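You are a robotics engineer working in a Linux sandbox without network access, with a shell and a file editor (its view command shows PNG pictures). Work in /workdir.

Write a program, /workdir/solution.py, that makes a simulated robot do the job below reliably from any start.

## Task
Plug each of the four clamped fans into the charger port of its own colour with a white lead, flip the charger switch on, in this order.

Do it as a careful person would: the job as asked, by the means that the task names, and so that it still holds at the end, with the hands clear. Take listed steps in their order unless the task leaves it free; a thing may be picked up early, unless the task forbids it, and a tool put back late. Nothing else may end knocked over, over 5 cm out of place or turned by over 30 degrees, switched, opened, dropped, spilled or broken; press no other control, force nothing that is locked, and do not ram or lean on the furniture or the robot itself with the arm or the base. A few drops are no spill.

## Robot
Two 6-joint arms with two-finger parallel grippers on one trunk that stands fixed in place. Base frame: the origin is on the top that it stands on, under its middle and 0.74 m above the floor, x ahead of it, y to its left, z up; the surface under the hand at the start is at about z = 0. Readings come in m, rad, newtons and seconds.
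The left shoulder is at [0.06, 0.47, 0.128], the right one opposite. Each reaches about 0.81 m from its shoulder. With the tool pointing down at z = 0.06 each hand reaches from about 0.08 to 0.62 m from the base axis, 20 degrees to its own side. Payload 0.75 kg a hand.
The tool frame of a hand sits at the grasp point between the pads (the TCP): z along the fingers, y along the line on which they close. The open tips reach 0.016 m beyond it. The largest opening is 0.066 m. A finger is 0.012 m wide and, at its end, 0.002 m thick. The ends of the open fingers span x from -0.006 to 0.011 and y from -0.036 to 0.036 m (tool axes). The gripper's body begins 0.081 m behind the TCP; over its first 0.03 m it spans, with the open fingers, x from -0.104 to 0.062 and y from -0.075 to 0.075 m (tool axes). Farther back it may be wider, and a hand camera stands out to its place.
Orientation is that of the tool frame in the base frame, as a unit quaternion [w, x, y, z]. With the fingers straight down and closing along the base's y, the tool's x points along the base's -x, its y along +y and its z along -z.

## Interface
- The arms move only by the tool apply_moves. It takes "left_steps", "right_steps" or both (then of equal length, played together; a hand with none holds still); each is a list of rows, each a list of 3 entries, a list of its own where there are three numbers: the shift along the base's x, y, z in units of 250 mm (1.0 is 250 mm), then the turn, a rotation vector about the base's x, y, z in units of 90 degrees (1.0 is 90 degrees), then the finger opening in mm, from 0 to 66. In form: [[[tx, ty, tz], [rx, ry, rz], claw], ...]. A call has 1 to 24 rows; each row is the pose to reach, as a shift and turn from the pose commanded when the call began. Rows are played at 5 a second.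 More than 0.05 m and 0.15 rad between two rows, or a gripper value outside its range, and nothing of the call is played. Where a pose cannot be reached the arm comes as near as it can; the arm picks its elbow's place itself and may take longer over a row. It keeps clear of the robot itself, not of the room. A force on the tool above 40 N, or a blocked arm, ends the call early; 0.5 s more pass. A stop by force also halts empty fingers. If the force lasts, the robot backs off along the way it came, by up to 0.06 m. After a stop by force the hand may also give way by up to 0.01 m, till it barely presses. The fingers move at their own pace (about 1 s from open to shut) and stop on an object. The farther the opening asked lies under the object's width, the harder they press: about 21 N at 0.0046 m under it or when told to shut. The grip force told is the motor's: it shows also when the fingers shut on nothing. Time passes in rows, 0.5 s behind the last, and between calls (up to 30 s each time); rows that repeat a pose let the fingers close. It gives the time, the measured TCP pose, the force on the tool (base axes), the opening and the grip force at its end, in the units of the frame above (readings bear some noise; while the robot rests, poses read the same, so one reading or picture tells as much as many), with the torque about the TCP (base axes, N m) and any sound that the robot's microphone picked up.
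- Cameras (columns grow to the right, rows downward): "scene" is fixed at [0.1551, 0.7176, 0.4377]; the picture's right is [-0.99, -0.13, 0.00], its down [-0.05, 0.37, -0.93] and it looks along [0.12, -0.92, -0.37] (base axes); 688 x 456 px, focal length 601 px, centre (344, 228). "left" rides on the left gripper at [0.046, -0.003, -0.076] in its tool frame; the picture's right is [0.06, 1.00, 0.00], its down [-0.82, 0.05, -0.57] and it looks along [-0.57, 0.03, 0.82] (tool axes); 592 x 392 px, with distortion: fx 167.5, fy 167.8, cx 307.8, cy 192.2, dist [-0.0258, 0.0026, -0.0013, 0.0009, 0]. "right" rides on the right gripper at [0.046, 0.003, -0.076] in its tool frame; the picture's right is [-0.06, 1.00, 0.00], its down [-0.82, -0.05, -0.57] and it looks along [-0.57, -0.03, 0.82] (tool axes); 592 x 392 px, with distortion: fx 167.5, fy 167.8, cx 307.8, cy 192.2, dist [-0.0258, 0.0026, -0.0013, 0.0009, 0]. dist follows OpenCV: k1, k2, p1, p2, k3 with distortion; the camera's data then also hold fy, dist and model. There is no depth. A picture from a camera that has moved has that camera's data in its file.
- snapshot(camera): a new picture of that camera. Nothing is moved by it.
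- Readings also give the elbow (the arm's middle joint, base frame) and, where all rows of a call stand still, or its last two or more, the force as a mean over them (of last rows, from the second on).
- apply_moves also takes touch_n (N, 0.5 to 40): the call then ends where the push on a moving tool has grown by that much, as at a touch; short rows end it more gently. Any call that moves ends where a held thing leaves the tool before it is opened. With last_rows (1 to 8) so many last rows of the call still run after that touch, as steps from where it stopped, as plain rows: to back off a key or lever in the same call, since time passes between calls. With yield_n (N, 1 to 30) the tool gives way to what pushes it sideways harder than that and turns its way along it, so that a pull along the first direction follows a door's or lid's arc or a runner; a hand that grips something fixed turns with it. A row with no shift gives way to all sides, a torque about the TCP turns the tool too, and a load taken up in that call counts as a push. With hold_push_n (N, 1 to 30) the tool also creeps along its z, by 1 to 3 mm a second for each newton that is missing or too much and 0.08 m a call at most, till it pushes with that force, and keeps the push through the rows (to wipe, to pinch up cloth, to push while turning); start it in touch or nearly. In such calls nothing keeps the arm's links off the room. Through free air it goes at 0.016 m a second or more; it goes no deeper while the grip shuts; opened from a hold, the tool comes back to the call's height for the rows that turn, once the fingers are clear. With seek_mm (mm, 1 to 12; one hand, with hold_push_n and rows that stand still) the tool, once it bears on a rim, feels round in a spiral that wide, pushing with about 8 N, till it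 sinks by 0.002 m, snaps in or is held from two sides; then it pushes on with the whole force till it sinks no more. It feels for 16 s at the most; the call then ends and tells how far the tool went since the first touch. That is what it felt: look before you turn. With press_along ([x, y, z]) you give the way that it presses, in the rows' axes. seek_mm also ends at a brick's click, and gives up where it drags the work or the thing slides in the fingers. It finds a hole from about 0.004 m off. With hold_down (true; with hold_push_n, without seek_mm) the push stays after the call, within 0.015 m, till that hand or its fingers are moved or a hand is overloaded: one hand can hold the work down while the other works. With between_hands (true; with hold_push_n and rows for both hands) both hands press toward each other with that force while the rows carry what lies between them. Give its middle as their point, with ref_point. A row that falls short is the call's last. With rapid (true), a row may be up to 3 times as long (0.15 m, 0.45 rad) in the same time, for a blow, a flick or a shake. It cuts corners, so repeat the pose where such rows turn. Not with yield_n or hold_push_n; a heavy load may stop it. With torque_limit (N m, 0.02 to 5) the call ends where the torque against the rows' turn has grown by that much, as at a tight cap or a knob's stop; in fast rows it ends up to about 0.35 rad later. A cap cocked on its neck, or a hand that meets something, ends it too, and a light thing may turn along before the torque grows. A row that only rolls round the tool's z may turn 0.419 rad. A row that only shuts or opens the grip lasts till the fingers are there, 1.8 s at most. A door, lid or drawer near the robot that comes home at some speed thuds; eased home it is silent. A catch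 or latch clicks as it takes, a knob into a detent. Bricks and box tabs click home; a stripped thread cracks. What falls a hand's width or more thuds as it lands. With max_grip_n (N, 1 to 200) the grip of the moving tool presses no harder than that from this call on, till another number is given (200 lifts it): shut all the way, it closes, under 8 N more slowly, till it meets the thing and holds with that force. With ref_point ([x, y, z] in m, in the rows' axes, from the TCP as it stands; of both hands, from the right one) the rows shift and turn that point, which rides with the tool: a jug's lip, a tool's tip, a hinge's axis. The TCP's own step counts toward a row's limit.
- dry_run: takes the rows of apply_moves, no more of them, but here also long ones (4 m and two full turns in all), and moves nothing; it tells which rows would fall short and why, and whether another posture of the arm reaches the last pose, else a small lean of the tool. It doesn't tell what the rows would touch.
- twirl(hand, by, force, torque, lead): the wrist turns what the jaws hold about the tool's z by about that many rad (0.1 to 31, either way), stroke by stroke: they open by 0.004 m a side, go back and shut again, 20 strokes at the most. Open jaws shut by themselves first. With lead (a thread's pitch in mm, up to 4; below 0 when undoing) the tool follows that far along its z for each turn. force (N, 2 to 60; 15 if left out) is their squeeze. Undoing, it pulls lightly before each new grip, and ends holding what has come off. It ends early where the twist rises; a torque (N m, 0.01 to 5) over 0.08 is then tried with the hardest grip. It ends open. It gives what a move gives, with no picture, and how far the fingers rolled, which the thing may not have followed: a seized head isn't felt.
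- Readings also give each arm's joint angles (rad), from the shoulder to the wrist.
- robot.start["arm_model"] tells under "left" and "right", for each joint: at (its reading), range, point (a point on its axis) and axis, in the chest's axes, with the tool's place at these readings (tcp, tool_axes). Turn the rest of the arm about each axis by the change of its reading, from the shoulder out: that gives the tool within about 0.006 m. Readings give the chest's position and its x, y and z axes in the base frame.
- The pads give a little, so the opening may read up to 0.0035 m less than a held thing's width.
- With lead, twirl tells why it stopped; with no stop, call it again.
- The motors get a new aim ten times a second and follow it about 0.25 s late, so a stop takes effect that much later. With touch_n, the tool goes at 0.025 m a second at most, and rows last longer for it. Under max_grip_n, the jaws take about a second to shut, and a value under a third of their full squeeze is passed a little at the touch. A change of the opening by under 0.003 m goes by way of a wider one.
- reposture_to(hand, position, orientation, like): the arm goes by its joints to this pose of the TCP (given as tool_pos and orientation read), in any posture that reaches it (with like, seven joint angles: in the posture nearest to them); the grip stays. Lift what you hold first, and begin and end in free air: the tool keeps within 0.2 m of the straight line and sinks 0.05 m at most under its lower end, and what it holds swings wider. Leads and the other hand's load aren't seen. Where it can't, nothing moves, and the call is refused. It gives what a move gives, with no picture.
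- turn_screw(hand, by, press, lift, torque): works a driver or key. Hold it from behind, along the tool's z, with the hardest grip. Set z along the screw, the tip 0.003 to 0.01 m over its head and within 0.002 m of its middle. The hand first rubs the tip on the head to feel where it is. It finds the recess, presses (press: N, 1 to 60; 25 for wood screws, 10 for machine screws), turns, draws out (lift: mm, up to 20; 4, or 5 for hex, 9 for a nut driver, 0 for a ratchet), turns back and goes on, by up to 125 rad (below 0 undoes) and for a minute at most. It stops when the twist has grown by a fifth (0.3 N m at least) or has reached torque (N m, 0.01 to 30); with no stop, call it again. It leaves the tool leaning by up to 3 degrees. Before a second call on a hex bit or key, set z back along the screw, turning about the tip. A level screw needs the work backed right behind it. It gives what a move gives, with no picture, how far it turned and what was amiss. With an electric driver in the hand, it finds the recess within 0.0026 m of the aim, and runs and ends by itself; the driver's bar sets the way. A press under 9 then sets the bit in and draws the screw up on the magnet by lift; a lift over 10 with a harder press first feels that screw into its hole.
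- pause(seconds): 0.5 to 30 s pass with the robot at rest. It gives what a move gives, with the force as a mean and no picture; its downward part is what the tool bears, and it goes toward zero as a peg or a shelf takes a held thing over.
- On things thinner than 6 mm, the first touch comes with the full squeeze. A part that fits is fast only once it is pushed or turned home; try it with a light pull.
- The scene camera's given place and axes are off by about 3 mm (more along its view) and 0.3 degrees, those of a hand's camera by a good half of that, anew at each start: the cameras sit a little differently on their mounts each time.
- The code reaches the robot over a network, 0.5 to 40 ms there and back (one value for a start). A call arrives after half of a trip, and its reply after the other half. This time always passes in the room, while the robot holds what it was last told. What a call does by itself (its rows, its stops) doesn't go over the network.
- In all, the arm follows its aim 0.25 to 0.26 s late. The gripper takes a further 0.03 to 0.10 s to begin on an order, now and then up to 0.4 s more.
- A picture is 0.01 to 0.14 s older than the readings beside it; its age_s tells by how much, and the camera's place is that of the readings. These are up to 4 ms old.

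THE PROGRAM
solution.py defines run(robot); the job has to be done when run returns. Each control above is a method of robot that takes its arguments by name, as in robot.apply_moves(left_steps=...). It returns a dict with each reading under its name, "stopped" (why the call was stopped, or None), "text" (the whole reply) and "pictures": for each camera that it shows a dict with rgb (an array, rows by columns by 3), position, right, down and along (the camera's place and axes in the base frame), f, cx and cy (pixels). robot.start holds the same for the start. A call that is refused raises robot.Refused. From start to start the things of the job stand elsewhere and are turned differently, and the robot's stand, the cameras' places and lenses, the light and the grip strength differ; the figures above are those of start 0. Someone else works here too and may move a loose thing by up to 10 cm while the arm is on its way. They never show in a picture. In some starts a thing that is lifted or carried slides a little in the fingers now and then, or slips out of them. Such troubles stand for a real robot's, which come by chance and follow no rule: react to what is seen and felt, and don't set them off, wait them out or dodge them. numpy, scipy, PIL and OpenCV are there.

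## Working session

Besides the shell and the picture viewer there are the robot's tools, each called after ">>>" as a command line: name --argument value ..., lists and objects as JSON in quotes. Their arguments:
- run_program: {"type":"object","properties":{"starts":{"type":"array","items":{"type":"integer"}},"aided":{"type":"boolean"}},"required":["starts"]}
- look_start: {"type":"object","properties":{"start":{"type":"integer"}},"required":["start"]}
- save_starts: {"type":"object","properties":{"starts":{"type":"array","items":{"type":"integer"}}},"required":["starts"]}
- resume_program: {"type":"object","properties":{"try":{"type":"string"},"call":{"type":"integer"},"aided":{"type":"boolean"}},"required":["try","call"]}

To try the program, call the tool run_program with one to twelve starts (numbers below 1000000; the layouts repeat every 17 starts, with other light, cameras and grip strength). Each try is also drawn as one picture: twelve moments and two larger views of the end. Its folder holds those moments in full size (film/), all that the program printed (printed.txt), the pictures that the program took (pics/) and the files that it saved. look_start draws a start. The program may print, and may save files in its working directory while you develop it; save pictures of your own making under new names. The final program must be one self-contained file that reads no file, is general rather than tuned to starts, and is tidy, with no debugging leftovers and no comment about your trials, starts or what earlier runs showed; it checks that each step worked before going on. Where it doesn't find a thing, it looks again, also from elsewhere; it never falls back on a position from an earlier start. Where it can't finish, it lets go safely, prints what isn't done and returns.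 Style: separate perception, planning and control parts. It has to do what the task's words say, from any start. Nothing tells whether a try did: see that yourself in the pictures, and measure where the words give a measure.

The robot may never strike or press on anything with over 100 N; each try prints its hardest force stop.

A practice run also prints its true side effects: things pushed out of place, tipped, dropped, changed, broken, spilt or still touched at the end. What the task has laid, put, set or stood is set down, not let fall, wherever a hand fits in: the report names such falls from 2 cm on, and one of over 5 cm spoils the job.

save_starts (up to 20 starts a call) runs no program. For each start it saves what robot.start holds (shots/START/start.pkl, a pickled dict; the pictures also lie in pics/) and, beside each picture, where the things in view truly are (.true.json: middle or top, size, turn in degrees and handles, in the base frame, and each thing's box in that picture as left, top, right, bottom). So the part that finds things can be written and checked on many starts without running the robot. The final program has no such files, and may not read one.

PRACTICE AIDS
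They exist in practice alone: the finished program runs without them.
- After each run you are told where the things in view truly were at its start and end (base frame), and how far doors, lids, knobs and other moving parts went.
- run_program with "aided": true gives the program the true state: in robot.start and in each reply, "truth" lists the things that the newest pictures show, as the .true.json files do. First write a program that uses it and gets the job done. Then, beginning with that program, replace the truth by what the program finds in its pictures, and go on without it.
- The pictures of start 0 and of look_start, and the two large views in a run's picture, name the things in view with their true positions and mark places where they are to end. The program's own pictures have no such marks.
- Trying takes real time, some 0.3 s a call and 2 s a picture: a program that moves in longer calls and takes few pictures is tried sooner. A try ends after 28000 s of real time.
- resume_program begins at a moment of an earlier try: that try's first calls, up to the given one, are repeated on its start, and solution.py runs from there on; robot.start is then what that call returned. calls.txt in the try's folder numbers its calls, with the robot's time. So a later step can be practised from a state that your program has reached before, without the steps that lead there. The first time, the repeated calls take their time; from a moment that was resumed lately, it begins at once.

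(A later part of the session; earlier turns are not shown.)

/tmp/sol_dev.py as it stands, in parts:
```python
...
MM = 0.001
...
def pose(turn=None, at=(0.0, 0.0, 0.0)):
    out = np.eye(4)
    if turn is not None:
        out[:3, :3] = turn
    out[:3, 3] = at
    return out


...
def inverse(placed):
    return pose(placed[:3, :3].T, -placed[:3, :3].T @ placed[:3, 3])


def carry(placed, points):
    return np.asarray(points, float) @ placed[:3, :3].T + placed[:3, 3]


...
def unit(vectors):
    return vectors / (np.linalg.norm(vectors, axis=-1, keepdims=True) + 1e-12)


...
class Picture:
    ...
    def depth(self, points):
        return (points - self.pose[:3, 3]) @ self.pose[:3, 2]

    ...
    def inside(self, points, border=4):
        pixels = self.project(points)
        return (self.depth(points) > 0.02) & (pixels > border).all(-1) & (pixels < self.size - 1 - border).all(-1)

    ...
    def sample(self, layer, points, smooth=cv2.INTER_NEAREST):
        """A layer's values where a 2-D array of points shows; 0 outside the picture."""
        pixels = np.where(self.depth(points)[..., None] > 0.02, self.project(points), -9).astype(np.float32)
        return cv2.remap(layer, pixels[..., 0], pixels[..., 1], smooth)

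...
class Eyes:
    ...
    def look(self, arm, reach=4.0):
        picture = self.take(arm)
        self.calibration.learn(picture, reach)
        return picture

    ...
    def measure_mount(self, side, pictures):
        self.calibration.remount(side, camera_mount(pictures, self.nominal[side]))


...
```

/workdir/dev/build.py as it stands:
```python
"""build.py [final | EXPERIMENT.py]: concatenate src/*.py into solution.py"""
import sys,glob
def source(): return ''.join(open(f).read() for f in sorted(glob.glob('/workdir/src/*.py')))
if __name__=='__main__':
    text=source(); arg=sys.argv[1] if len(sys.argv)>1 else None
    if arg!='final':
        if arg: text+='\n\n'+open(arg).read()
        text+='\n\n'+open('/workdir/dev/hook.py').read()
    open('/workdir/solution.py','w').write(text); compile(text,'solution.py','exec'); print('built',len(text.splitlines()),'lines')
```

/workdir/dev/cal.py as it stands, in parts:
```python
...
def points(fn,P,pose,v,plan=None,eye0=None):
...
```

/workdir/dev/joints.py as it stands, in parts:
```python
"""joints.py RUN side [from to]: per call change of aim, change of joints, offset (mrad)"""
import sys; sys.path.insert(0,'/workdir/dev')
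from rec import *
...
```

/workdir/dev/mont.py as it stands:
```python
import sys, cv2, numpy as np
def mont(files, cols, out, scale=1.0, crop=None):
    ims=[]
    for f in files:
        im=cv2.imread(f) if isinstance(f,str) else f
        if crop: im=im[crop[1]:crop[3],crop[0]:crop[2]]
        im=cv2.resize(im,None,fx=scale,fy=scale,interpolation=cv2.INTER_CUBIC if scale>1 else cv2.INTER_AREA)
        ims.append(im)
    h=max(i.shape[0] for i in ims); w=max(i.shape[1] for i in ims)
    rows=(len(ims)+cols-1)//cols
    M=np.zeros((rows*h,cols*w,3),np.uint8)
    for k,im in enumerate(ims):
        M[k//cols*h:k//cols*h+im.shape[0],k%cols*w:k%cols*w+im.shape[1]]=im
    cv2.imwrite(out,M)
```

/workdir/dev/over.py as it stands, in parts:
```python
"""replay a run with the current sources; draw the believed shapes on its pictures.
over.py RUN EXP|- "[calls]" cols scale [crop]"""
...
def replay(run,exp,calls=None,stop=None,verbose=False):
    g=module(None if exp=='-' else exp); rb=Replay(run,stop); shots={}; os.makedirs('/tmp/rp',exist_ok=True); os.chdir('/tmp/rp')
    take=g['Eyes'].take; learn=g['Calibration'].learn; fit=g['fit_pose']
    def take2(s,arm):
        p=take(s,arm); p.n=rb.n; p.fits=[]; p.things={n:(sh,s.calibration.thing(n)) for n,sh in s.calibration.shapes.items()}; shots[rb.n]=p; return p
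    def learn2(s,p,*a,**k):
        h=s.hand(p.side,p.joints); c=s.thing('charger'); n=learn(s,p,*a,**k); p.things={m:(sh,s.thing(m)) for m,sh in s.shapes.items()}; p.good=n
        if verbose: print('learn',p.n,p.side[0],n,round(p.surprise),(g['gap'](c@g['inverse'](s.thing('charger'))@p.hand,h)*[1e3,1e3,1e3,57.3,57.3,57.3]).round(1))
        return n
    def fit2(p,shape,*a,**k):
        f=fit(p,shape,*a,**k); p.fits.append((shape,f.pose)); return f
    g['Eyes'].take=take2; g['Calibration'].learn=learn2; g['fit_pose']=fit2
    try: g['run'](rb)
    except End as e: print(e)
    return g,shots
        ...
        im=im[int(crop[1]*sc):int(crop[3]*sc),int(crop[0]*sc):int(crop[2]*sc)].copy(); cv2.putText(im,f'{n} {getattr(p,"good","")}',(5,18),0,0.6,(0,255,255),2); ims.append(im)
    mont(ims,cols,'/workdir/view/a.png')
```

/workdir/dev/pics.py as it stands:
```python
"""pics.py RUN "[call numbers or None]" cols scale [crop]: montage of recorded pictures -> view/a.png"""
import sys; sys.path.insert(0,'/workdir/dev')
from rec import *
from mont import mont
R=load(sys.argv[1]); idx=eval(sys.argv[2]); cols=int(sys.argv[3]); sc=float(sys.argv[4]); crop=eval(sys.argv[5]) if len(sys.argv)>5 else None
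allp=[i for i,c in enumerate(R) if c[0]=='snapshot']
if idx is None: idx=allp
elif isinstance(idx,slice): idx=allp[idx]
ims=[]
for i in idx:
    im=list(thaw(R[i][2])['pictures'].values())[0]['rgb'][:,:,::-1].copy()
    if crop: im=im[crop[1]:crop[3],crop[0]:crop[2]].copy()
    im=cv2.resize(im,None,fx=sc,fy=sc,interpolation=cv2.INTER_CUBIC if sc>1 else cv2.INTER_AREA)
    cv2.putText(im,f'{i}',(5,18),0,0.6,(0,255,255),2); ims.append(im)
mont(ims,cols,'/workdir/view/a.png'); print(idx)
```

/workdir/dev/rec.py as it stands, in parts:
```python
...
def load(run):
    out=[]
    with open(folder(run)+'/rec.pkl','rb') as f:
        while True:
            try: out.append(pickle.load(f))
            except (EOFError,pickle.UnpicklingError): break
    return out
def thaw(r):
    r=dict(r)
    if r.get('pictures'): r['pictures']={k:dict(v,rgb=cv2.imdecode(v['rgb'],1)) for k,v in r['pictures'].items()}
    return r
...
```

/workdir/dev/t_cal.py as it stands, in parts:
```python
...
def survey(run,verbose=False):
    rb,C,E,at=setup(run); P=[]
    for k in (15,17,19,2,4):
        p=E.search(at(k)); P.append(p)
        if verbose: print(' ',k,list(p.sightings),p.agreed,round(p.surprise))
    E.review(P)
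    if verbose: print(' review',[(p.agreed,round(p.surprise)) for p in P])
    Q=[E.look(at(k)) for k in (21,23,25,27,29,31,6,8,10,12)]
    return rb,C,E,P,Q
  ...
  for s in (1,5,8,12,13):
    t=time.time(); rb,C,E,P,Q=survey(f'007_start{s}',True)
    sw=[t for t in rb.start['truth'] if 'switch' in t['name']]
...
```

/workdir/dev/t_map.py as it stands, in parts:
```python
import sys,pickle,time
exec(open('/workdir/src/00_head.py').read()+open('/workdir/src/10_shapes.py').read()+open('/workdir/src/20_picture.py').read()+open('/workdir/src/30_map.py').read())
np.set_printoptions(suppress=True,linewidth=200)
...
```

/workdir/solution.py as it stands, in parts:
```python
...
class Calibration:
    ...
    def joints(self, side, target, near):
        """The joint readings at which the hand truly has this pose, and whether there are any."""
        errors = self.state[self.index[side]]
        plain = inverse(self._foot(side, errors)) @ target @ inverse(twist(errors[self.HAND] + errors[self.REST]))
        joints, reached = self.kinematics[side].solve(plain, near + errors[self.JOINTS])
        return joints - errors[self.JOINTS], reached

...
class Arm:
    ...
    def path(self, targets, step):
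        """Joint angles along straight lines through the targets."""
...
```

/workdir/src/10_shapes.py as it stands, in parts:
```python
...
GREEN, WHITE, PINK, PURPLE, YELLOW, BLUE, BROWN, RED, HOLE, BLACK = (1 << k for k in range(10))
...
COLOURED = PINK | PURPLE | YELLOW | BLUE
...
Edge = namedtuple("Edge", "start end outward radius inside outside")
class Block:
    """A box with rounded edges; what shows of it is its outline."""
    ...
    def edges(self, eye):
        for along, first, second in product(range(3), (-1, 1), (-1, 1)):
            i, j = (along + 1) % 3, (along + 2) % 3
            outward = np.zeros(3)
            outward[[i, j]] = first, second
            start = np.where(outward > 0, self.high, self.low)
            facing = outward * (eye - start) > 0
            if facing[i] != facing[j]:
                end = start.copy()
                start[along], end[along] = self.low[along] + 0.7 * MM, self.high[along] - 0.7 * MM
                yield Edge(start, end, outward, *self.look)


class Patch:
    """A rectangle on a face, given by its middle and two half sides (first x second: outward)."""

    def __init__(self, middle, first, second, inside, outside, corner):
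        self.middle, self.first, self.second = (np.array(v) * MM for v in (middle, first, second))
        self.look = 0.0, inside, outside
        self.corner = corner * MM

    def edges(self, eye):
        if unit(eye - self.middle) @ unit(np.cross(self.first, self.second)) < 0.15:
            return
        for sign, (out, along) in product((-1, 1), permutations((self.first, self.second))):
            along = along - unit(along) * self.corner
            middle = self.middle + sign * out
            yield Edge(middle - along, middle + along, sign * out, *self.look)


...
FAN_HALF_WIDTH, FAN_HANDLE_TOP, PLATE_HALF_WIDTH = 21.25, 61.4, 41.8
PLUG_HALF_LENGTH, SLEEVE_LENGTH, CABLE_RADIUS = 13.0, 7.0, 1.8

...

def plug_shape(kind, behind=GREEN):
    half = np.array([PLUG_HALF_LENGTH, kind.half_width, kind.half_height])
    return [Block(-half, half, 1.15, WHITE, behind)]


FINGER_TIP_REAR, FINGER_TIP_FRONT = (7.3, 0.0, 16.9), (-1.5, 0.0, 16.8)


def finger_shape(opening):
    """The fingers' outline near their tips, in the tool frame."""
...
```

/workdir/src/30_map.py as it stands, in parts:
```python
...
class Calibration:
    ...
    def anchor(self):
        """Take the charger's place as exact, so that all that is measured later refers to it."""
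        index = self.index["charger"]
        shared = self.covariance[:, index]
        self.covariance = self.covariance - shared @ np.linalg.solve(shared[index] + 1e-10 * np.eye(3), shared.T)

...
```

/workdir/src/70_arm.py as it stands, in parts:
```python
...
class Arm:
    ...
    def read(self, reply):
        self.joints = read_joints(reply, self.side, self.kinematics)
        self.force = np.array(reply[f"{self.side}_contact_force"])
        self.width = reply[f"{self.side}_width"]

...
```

```bash
cd /workdir
cat > dev/zoom.py <<'E'
import sys; sys.path.insert(0,'/workdir/dev')
from rec import *
from mont import mont
items=eval(sys.argv[1]); cols=int(sys.argv[2]); sc=float(sys.argv[3]); crop=eval(sys.argv[4]); ims=[]; cache={}
for run,i in items:
    R=cache.setdefault(run,load(run))
    im=list(thaw(R[i][2])['pictures'].values())[0]['rgb'][crop[1]:crop[3],crop[0]:crop[2],::-1].copy()
    im=cv2.resize(im,None,fx=sc,fy=sc,interpolation=cv2.INTER_CUBIC); cv2.putText(im,f'{run[-7:]} {i}',(5,18),0,0.5,(0,255,255),1); ims.append(im)
mont(ims,cols,'/workdir/view/a.png')
E
python3 dev/zoom.py "[('009_start0',n) for n in (13,18,20,24,35)]+[('009_start17',n) for n in (13,18,20,24,52)]+[('009_start34',20),('009_start34',24),('009_start51',20),('009_start51',24),('009_start51',31)]" 5 4.5 "(273,120,343,215)"
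```

```text
(no output)
```

View /workdir/view/a.png

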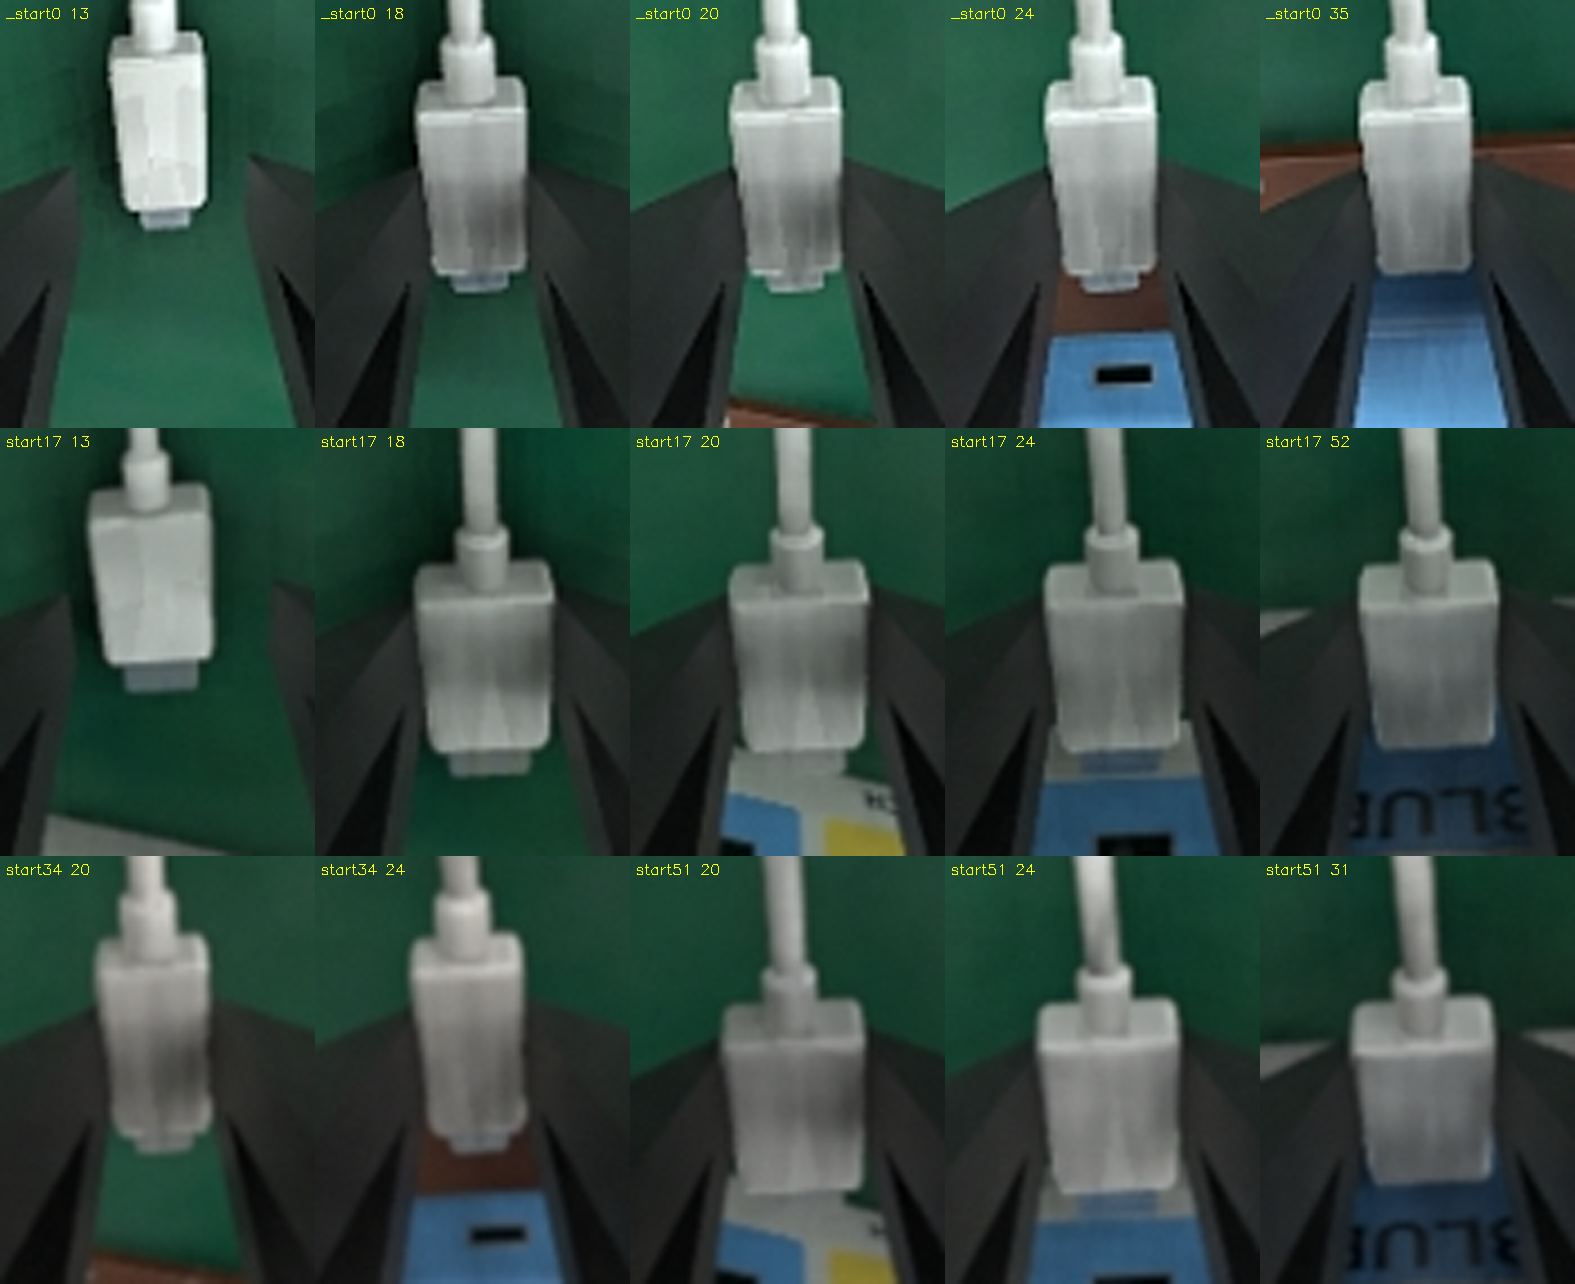

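```bash
cd /workdir; export OMP_NUM_THREADS=1 OPENBLAS_NUM_THREADS=1; V=1 python3 dev/over.py 009_start0 /workdir/exp/e2.py "[7,9,13,24,27,35]" 2 1.9 "(90,40,500,240)"
```

```text
learn 3 r 477 10 [  9.5 -35.    1.1   4.3   1.    7.3]
learn 5 r 613 3 [-1.2 -0.9 -2.3  0.1  0.1  0. ]
learn 7 r 524 4 [ 2.8  0.  -0.3  0.1 -0.   0.1]Traceback (most recent call last):
  File "/workdir/dev/over.py", line 30, in <module>
    g,shots=replay(sys.argv[1],sys.argv[2],stop=max(calls)+1,verbose=os.environ.get('V')); ims=[]
            ~~~~~~^^^^^^^^^^^^^^^^^^^^^^^^^^^^^^^^^^^^^^^^^^^^^^^^^^^^^^^^^^^^^^^^^^^^^^^
  File "/workdir/dev/over.py", line 25, in replay
    try: g['run'](rb)
         ~~~~~~~~^^^^
  File "/tmp/sol_dev.py", line 910, in run
    import os; k=int(os.getcwd().split('start')[-1])//17
                 ~~~^^^^^^^^^^^^^^^^^^^^^^^^^^^^^^^^
ValueError: invalid literal for int() with base 10: '/tmp/rp'
```

View /workdir/view/a.png

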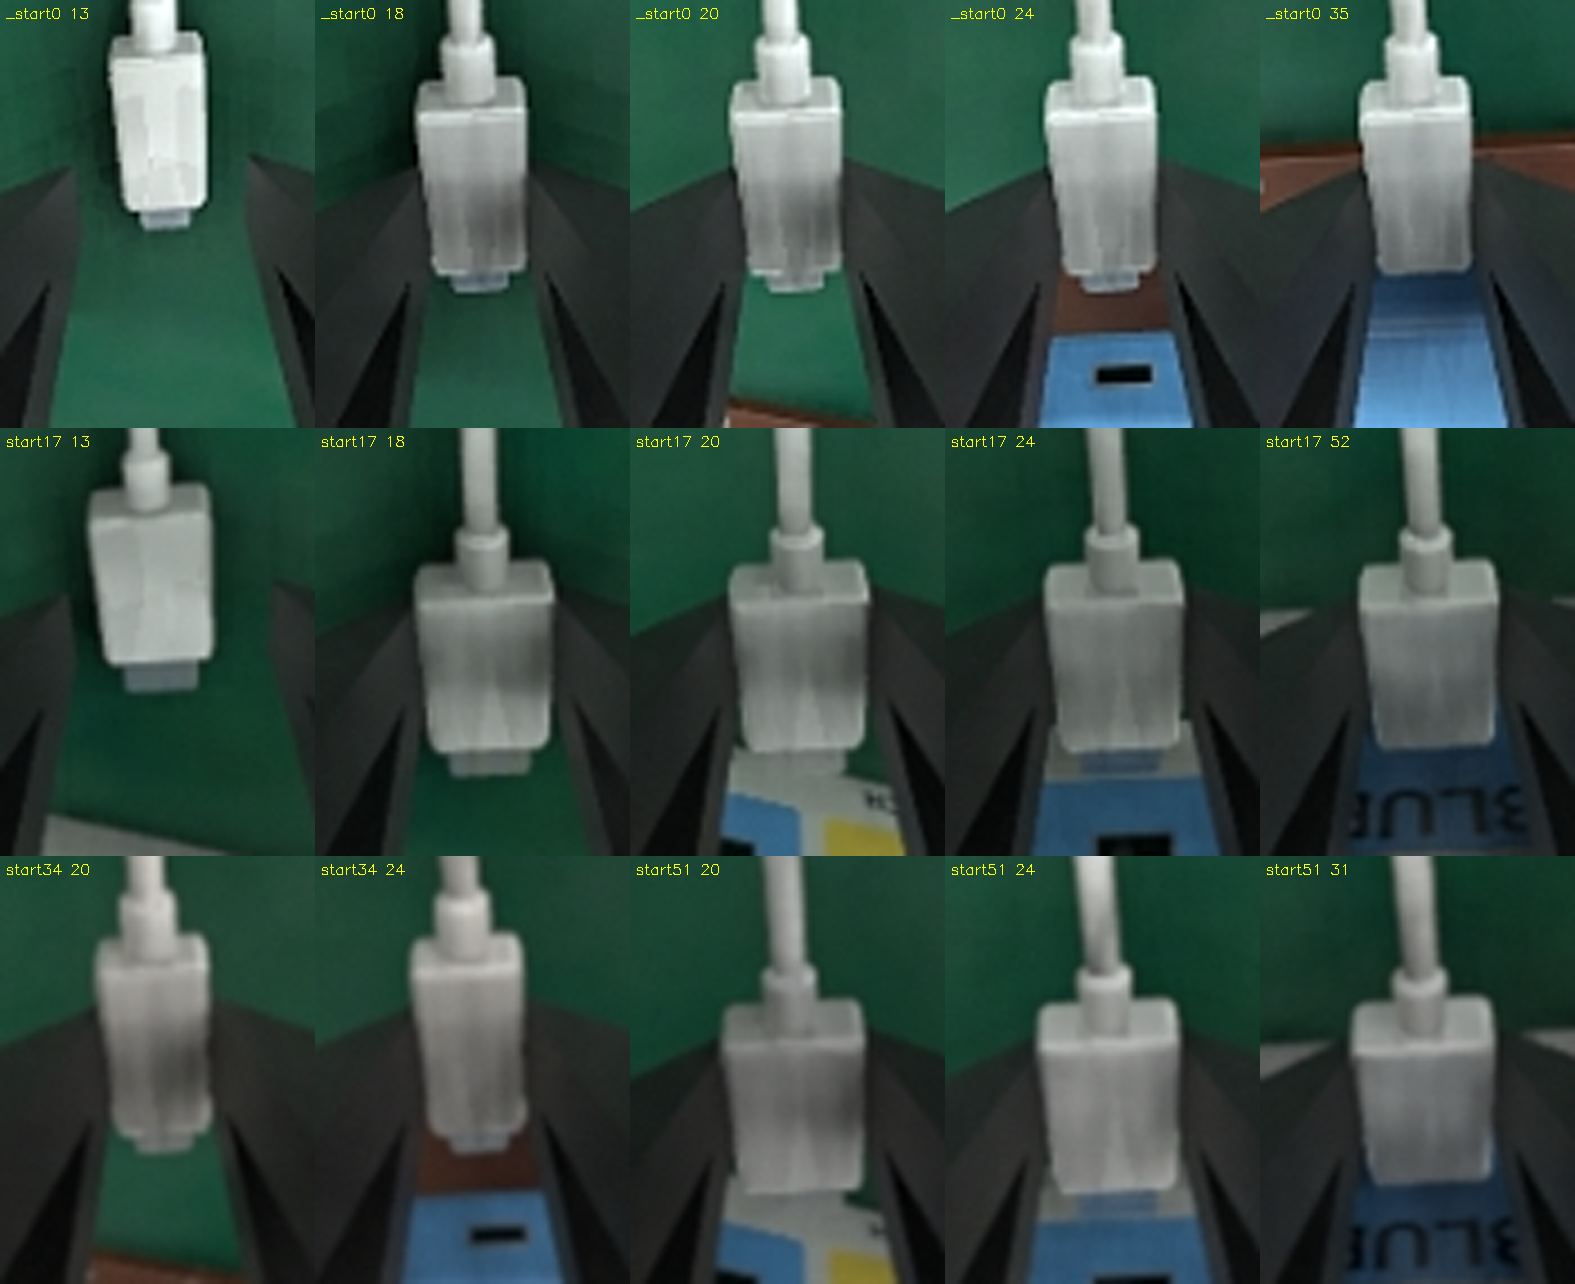

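```bash
cd /workdir; sed -i "s#os.makedirs('/tmp/rp',exist_ok=True); os.chdir('/tmp/rp')#d='/tmp/rp/'+os.path.basename(folder(run)); os.makedirs(d,exist_ok=True); os.chdir(d)#" dev/over.py; export OMP_NUM_THREADS=1 OPENBLAS_NUM_THREADS=1; V=1 python3 dev/over.py 009_start0 /workdir/exp/e2.py "[7,13,24,35]" 2 1.9 "(90,40,500,240)"
```

```text
learn 3 r 477 10 [  9.5 -35.    1.1   4.3   1.    7.3]
learn 5 r 613 3 [-1.2 -0.9 -2.3  0.1  0.1  0. ]
learn 7 r 524 4 [ 2.8  0.  -0.3  0.1 -0.   0.1]
learn 9 r 96 3 [ 1.2  0.1  0.1 -0.   0.   0. ]
learn 11 r 87 1 [ 0.5  0.2 -0.2 -0.1  0.   0.1]
learn 13 r 102 1 [ 0.2  0.1  0.4 -0.   0.1  0.1]
learn 20 r 139 0 [0.1 0.1 0.1 0.1 0.  0. ]
learn 24 r 228 2 [-0.8 -0.   0.1 -0.   0.  -0. ]
learn 27 r 211 1 [ 0.1 -0.   0.   0.  -0.  -0.1]
learn 35 r 210 1 [-0.2  0.1  0.  -0.1 -0.  -0.1]
end
```

View /workdir/view/a.png

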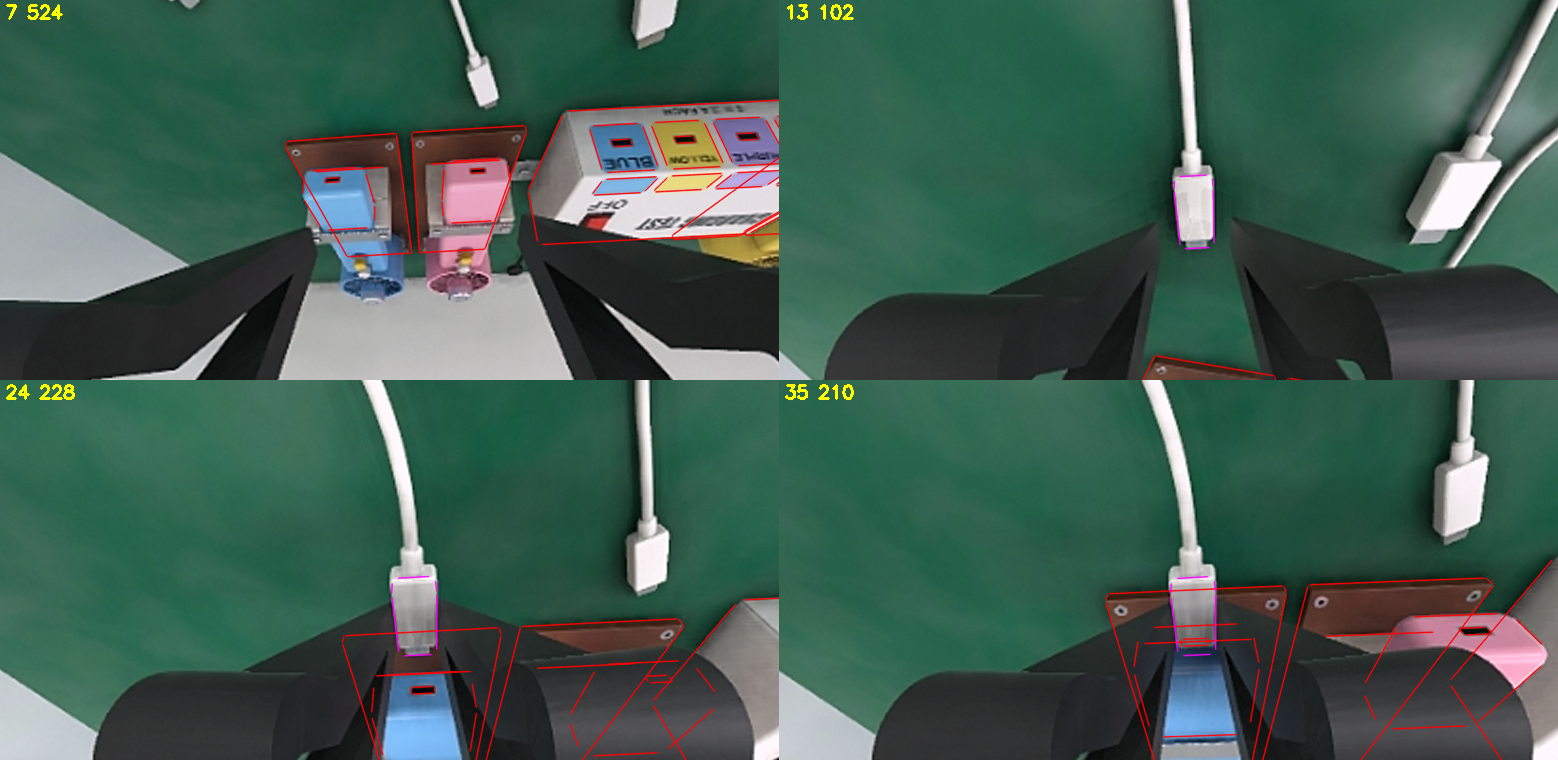

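```bash
cd /workdir; python3 - <<'E'
s=open('src/10_shapes.py').read()
s=s.replace('''class Patch:''','''class Outline:
    """The common outline of some blocks."""

    PIECES = 16

    def __init__(self, *blocks):
        self.blocks = blocks

    def edges(self, eye):
        for block in self.blocks:
            for edge in block.edges(eye):
                ends = np.linspace(edge.start, edge.end, self.PIECES + 1)
                middles = (ends[1:] + ends[:-1]) / 2 + unit(edge.outward) * edge.radius
                free = ~np.any([other.covers(eye, middles) for other in self.blocks if other is not block], axis=0)
                for (run,) in ndimage.find_objects(ndimage.label(free)[0]):
                    yield edge._replace(start=ends[run.start], end=ends[run.stop])


class Patch:''')
s=s.replace('''                yield Edge(start, end, outward, *self.look)


class Outline''','''                yield Edge(start, end, outward, *self.look)

    def covers(self, eye, points):
        """Whether the lines of sight through these points meet the block."""
        margin = self.look[0] + 0.3 * MM
        crossings = (np.array([self.low - margin, self.high + margin])[:, None] - eye) / (points - eye + 1e-12)
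        return crossings.min(0).max(1) < crossings.max(0).min(1)


class Outline''')
s=s.replace("PLUG_HALF_LENGTH, SLEEVE_LENGTH, CABLE_RADIUS = 13.0, 7.0, 1.8","PLUG_HALF_LENGTH, SLEEVE_LENGTH, SLEEVE_RADIUS, CABLE_LENGTH = 13.0, 7.0, 3.0, 320.0")
a=s.index('def plug_shape'); b=s.index('FINGER_TIP_REAR, FINGER')
s=s[:a]+'''def plug_shape(kind, behind=GREEN):
    half = np.array([PLUG_HALF_LENGTH, kind.half_width, kind.half_height])
    blade, sleeve = np.array([0, *kind.blade_half]), np.array([0, SLEEVE_RADIUS, SLEEVE_RADIUS])
    return [Outline(Block(-half, half, 1.15, WHITE, behind),
                    Block(-blade, blade + (half[0] + kind.blade, 0, 0), 0.4, WHITE | COLOURED | BLACK, behind),
                    Block(-sleeve - (half[0] + SLEEVE_LENGTH, 0, 0), sleeve, 0.9 * SLEEVE_RADIUS, WHITE, behind))]


'''+s[b:]
open('src/10_shapes.py','w').write(s)
s=open('dev/t_cal.py').read()
s=s.replace("    E.review(P)\n","    E.measure_mount('right',P[:3]); E.measure_mount('left',P[3:]); C.anchor()\n").replace("    if verbose: print(' review',[(p.agreed,round(p.surprise)) for p in P])\n","")
open('dev/t_cal.py','w').write(s)
E
cat > src/40_table.py <<'E'


# ======================================================================================
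# Perception: the leads on the table
# ======================================================================================

def unhidden(picture, points):
    """Whether points show in a hand camera's picture, behind the fingers or between them."""
    eye = carry(inverse(picture.hand), picture.pose[:3, 3])
    rays = carry(inverse(picture.hand), points) - eye
    at_tips = eye + rays * (FINGER_TIP_REAR[2] * MM - eye[2]) / np.maximum(rays[..., 2:], 1e-6)
    between = (np.abs(at_tips[..., 1]) < picture.opening / 2 - 2 * MM) & (at_tips[..., 0] > -0.12)
    return picture.inside(points, 2) & (between | (at_tips[..., 0] > 9 * MM))


class TableMap:
    """The table seen from above, each cell taken from the picture that shows it best."""

    CELL, HEIGHT = 1.25 * MM, 4 * MM

    def __init__(self, pictures, low, high):
        self.pictures, self.low = pictures, np.array(low)
        xs, ys = (np.arange(a, b, self.CELL) for a, b in zip(low, high))
        self.points = np.stack(np.meshgrid(xs, ys, [self.HEIGHT], indexing="ij"), -1)[:, :, 0]
        coarseness = np.array([self.coarseness(picture, self.points) for picture in pictures])
        self.source, self.seen = coarseness.argmin(0), coarseness.min(0) < 1.0
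        pale = np.zeros(self.seen.shape, np.float32)
        for k, picture in enumerate(pictures):
            pale = np.where(self.source == k, picture.sample(picture.pale, self.points, cv2.INTER_LINEAR), pale)
        self.pale = pale * self.seen

    @staticmethod
    def coarseness(picture, points):
        rays = picture.pose[:3, 3] - points
        distance = np.linalg.norm(rays, axis=-1)
        return np.where(unhidden(picture, points), picture.depth(points) * (distance / rays[..., 2]) ** 1.5, 9.0)
E
cat > dev/t_tab.py <<'E'
import sys; sys.path.insert(0,'/workdir/dev')
from t_cal import *
from mont import mont
ims=[]
for s in (1,12,5):
    rb,C,E,P,Q=survey(f'007_start{s}')
    for p in Q:
        m=p.image.min(2); bg=cv2.blur(cv2.morphologyEx(cv2.GaussianBlur(m,(0,0),1),cv2.MORPH_OPEN,np.ones((41,41))),(15,15)); p.pale=np.clip((m-bg)/(m+30)*1.6-0.15,0,1).astype(np.float32)
    T=TableMap(Q,(0.08,-0.55),(0.5,0.36)); ims.append((T.pale[::-1,::-1]*255).astype(np.uint8)[...,None].repeat(3,2))
    col=np.zeros(T.seen.shape+(3,),np.uint8)
    for k,p in enumerate(Q): col[T.source==k]=np.clip(p.sample(p.image,T.points,cv2.INTER_LINEAR),0,255)[T.source==k][:,::-1]
    ims.append(col[::-1,::-1])
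mont(ims,2,'/workdir/view/a.png')
print(C.kinematics['right'].limits.round(2), C.kinematics['right'].points.round(3))
E
export OMP_NUM_THREADS=1 OPENBLAS_NUM_THREADS=1; python3 dev/t_tab.py
```

```text
[[-3.05  3.05]
 [-1.82  1.22]
 [ 0.03  3.11]
 [-3.05  3.05]
 [-1.83  2.2 ]
 [-3.05  3.05]] [[ 0.06  -0.47   0.08 ]
 [ 0.06  -0.47   0.128]
 [ 0.145 -0.437  0.42 ]
 [ 0.331 -0.365  0.43 ]
 [ 0.424 -0.329  0.435]
 [ 0.423 -0.329  0.33 ]]
```

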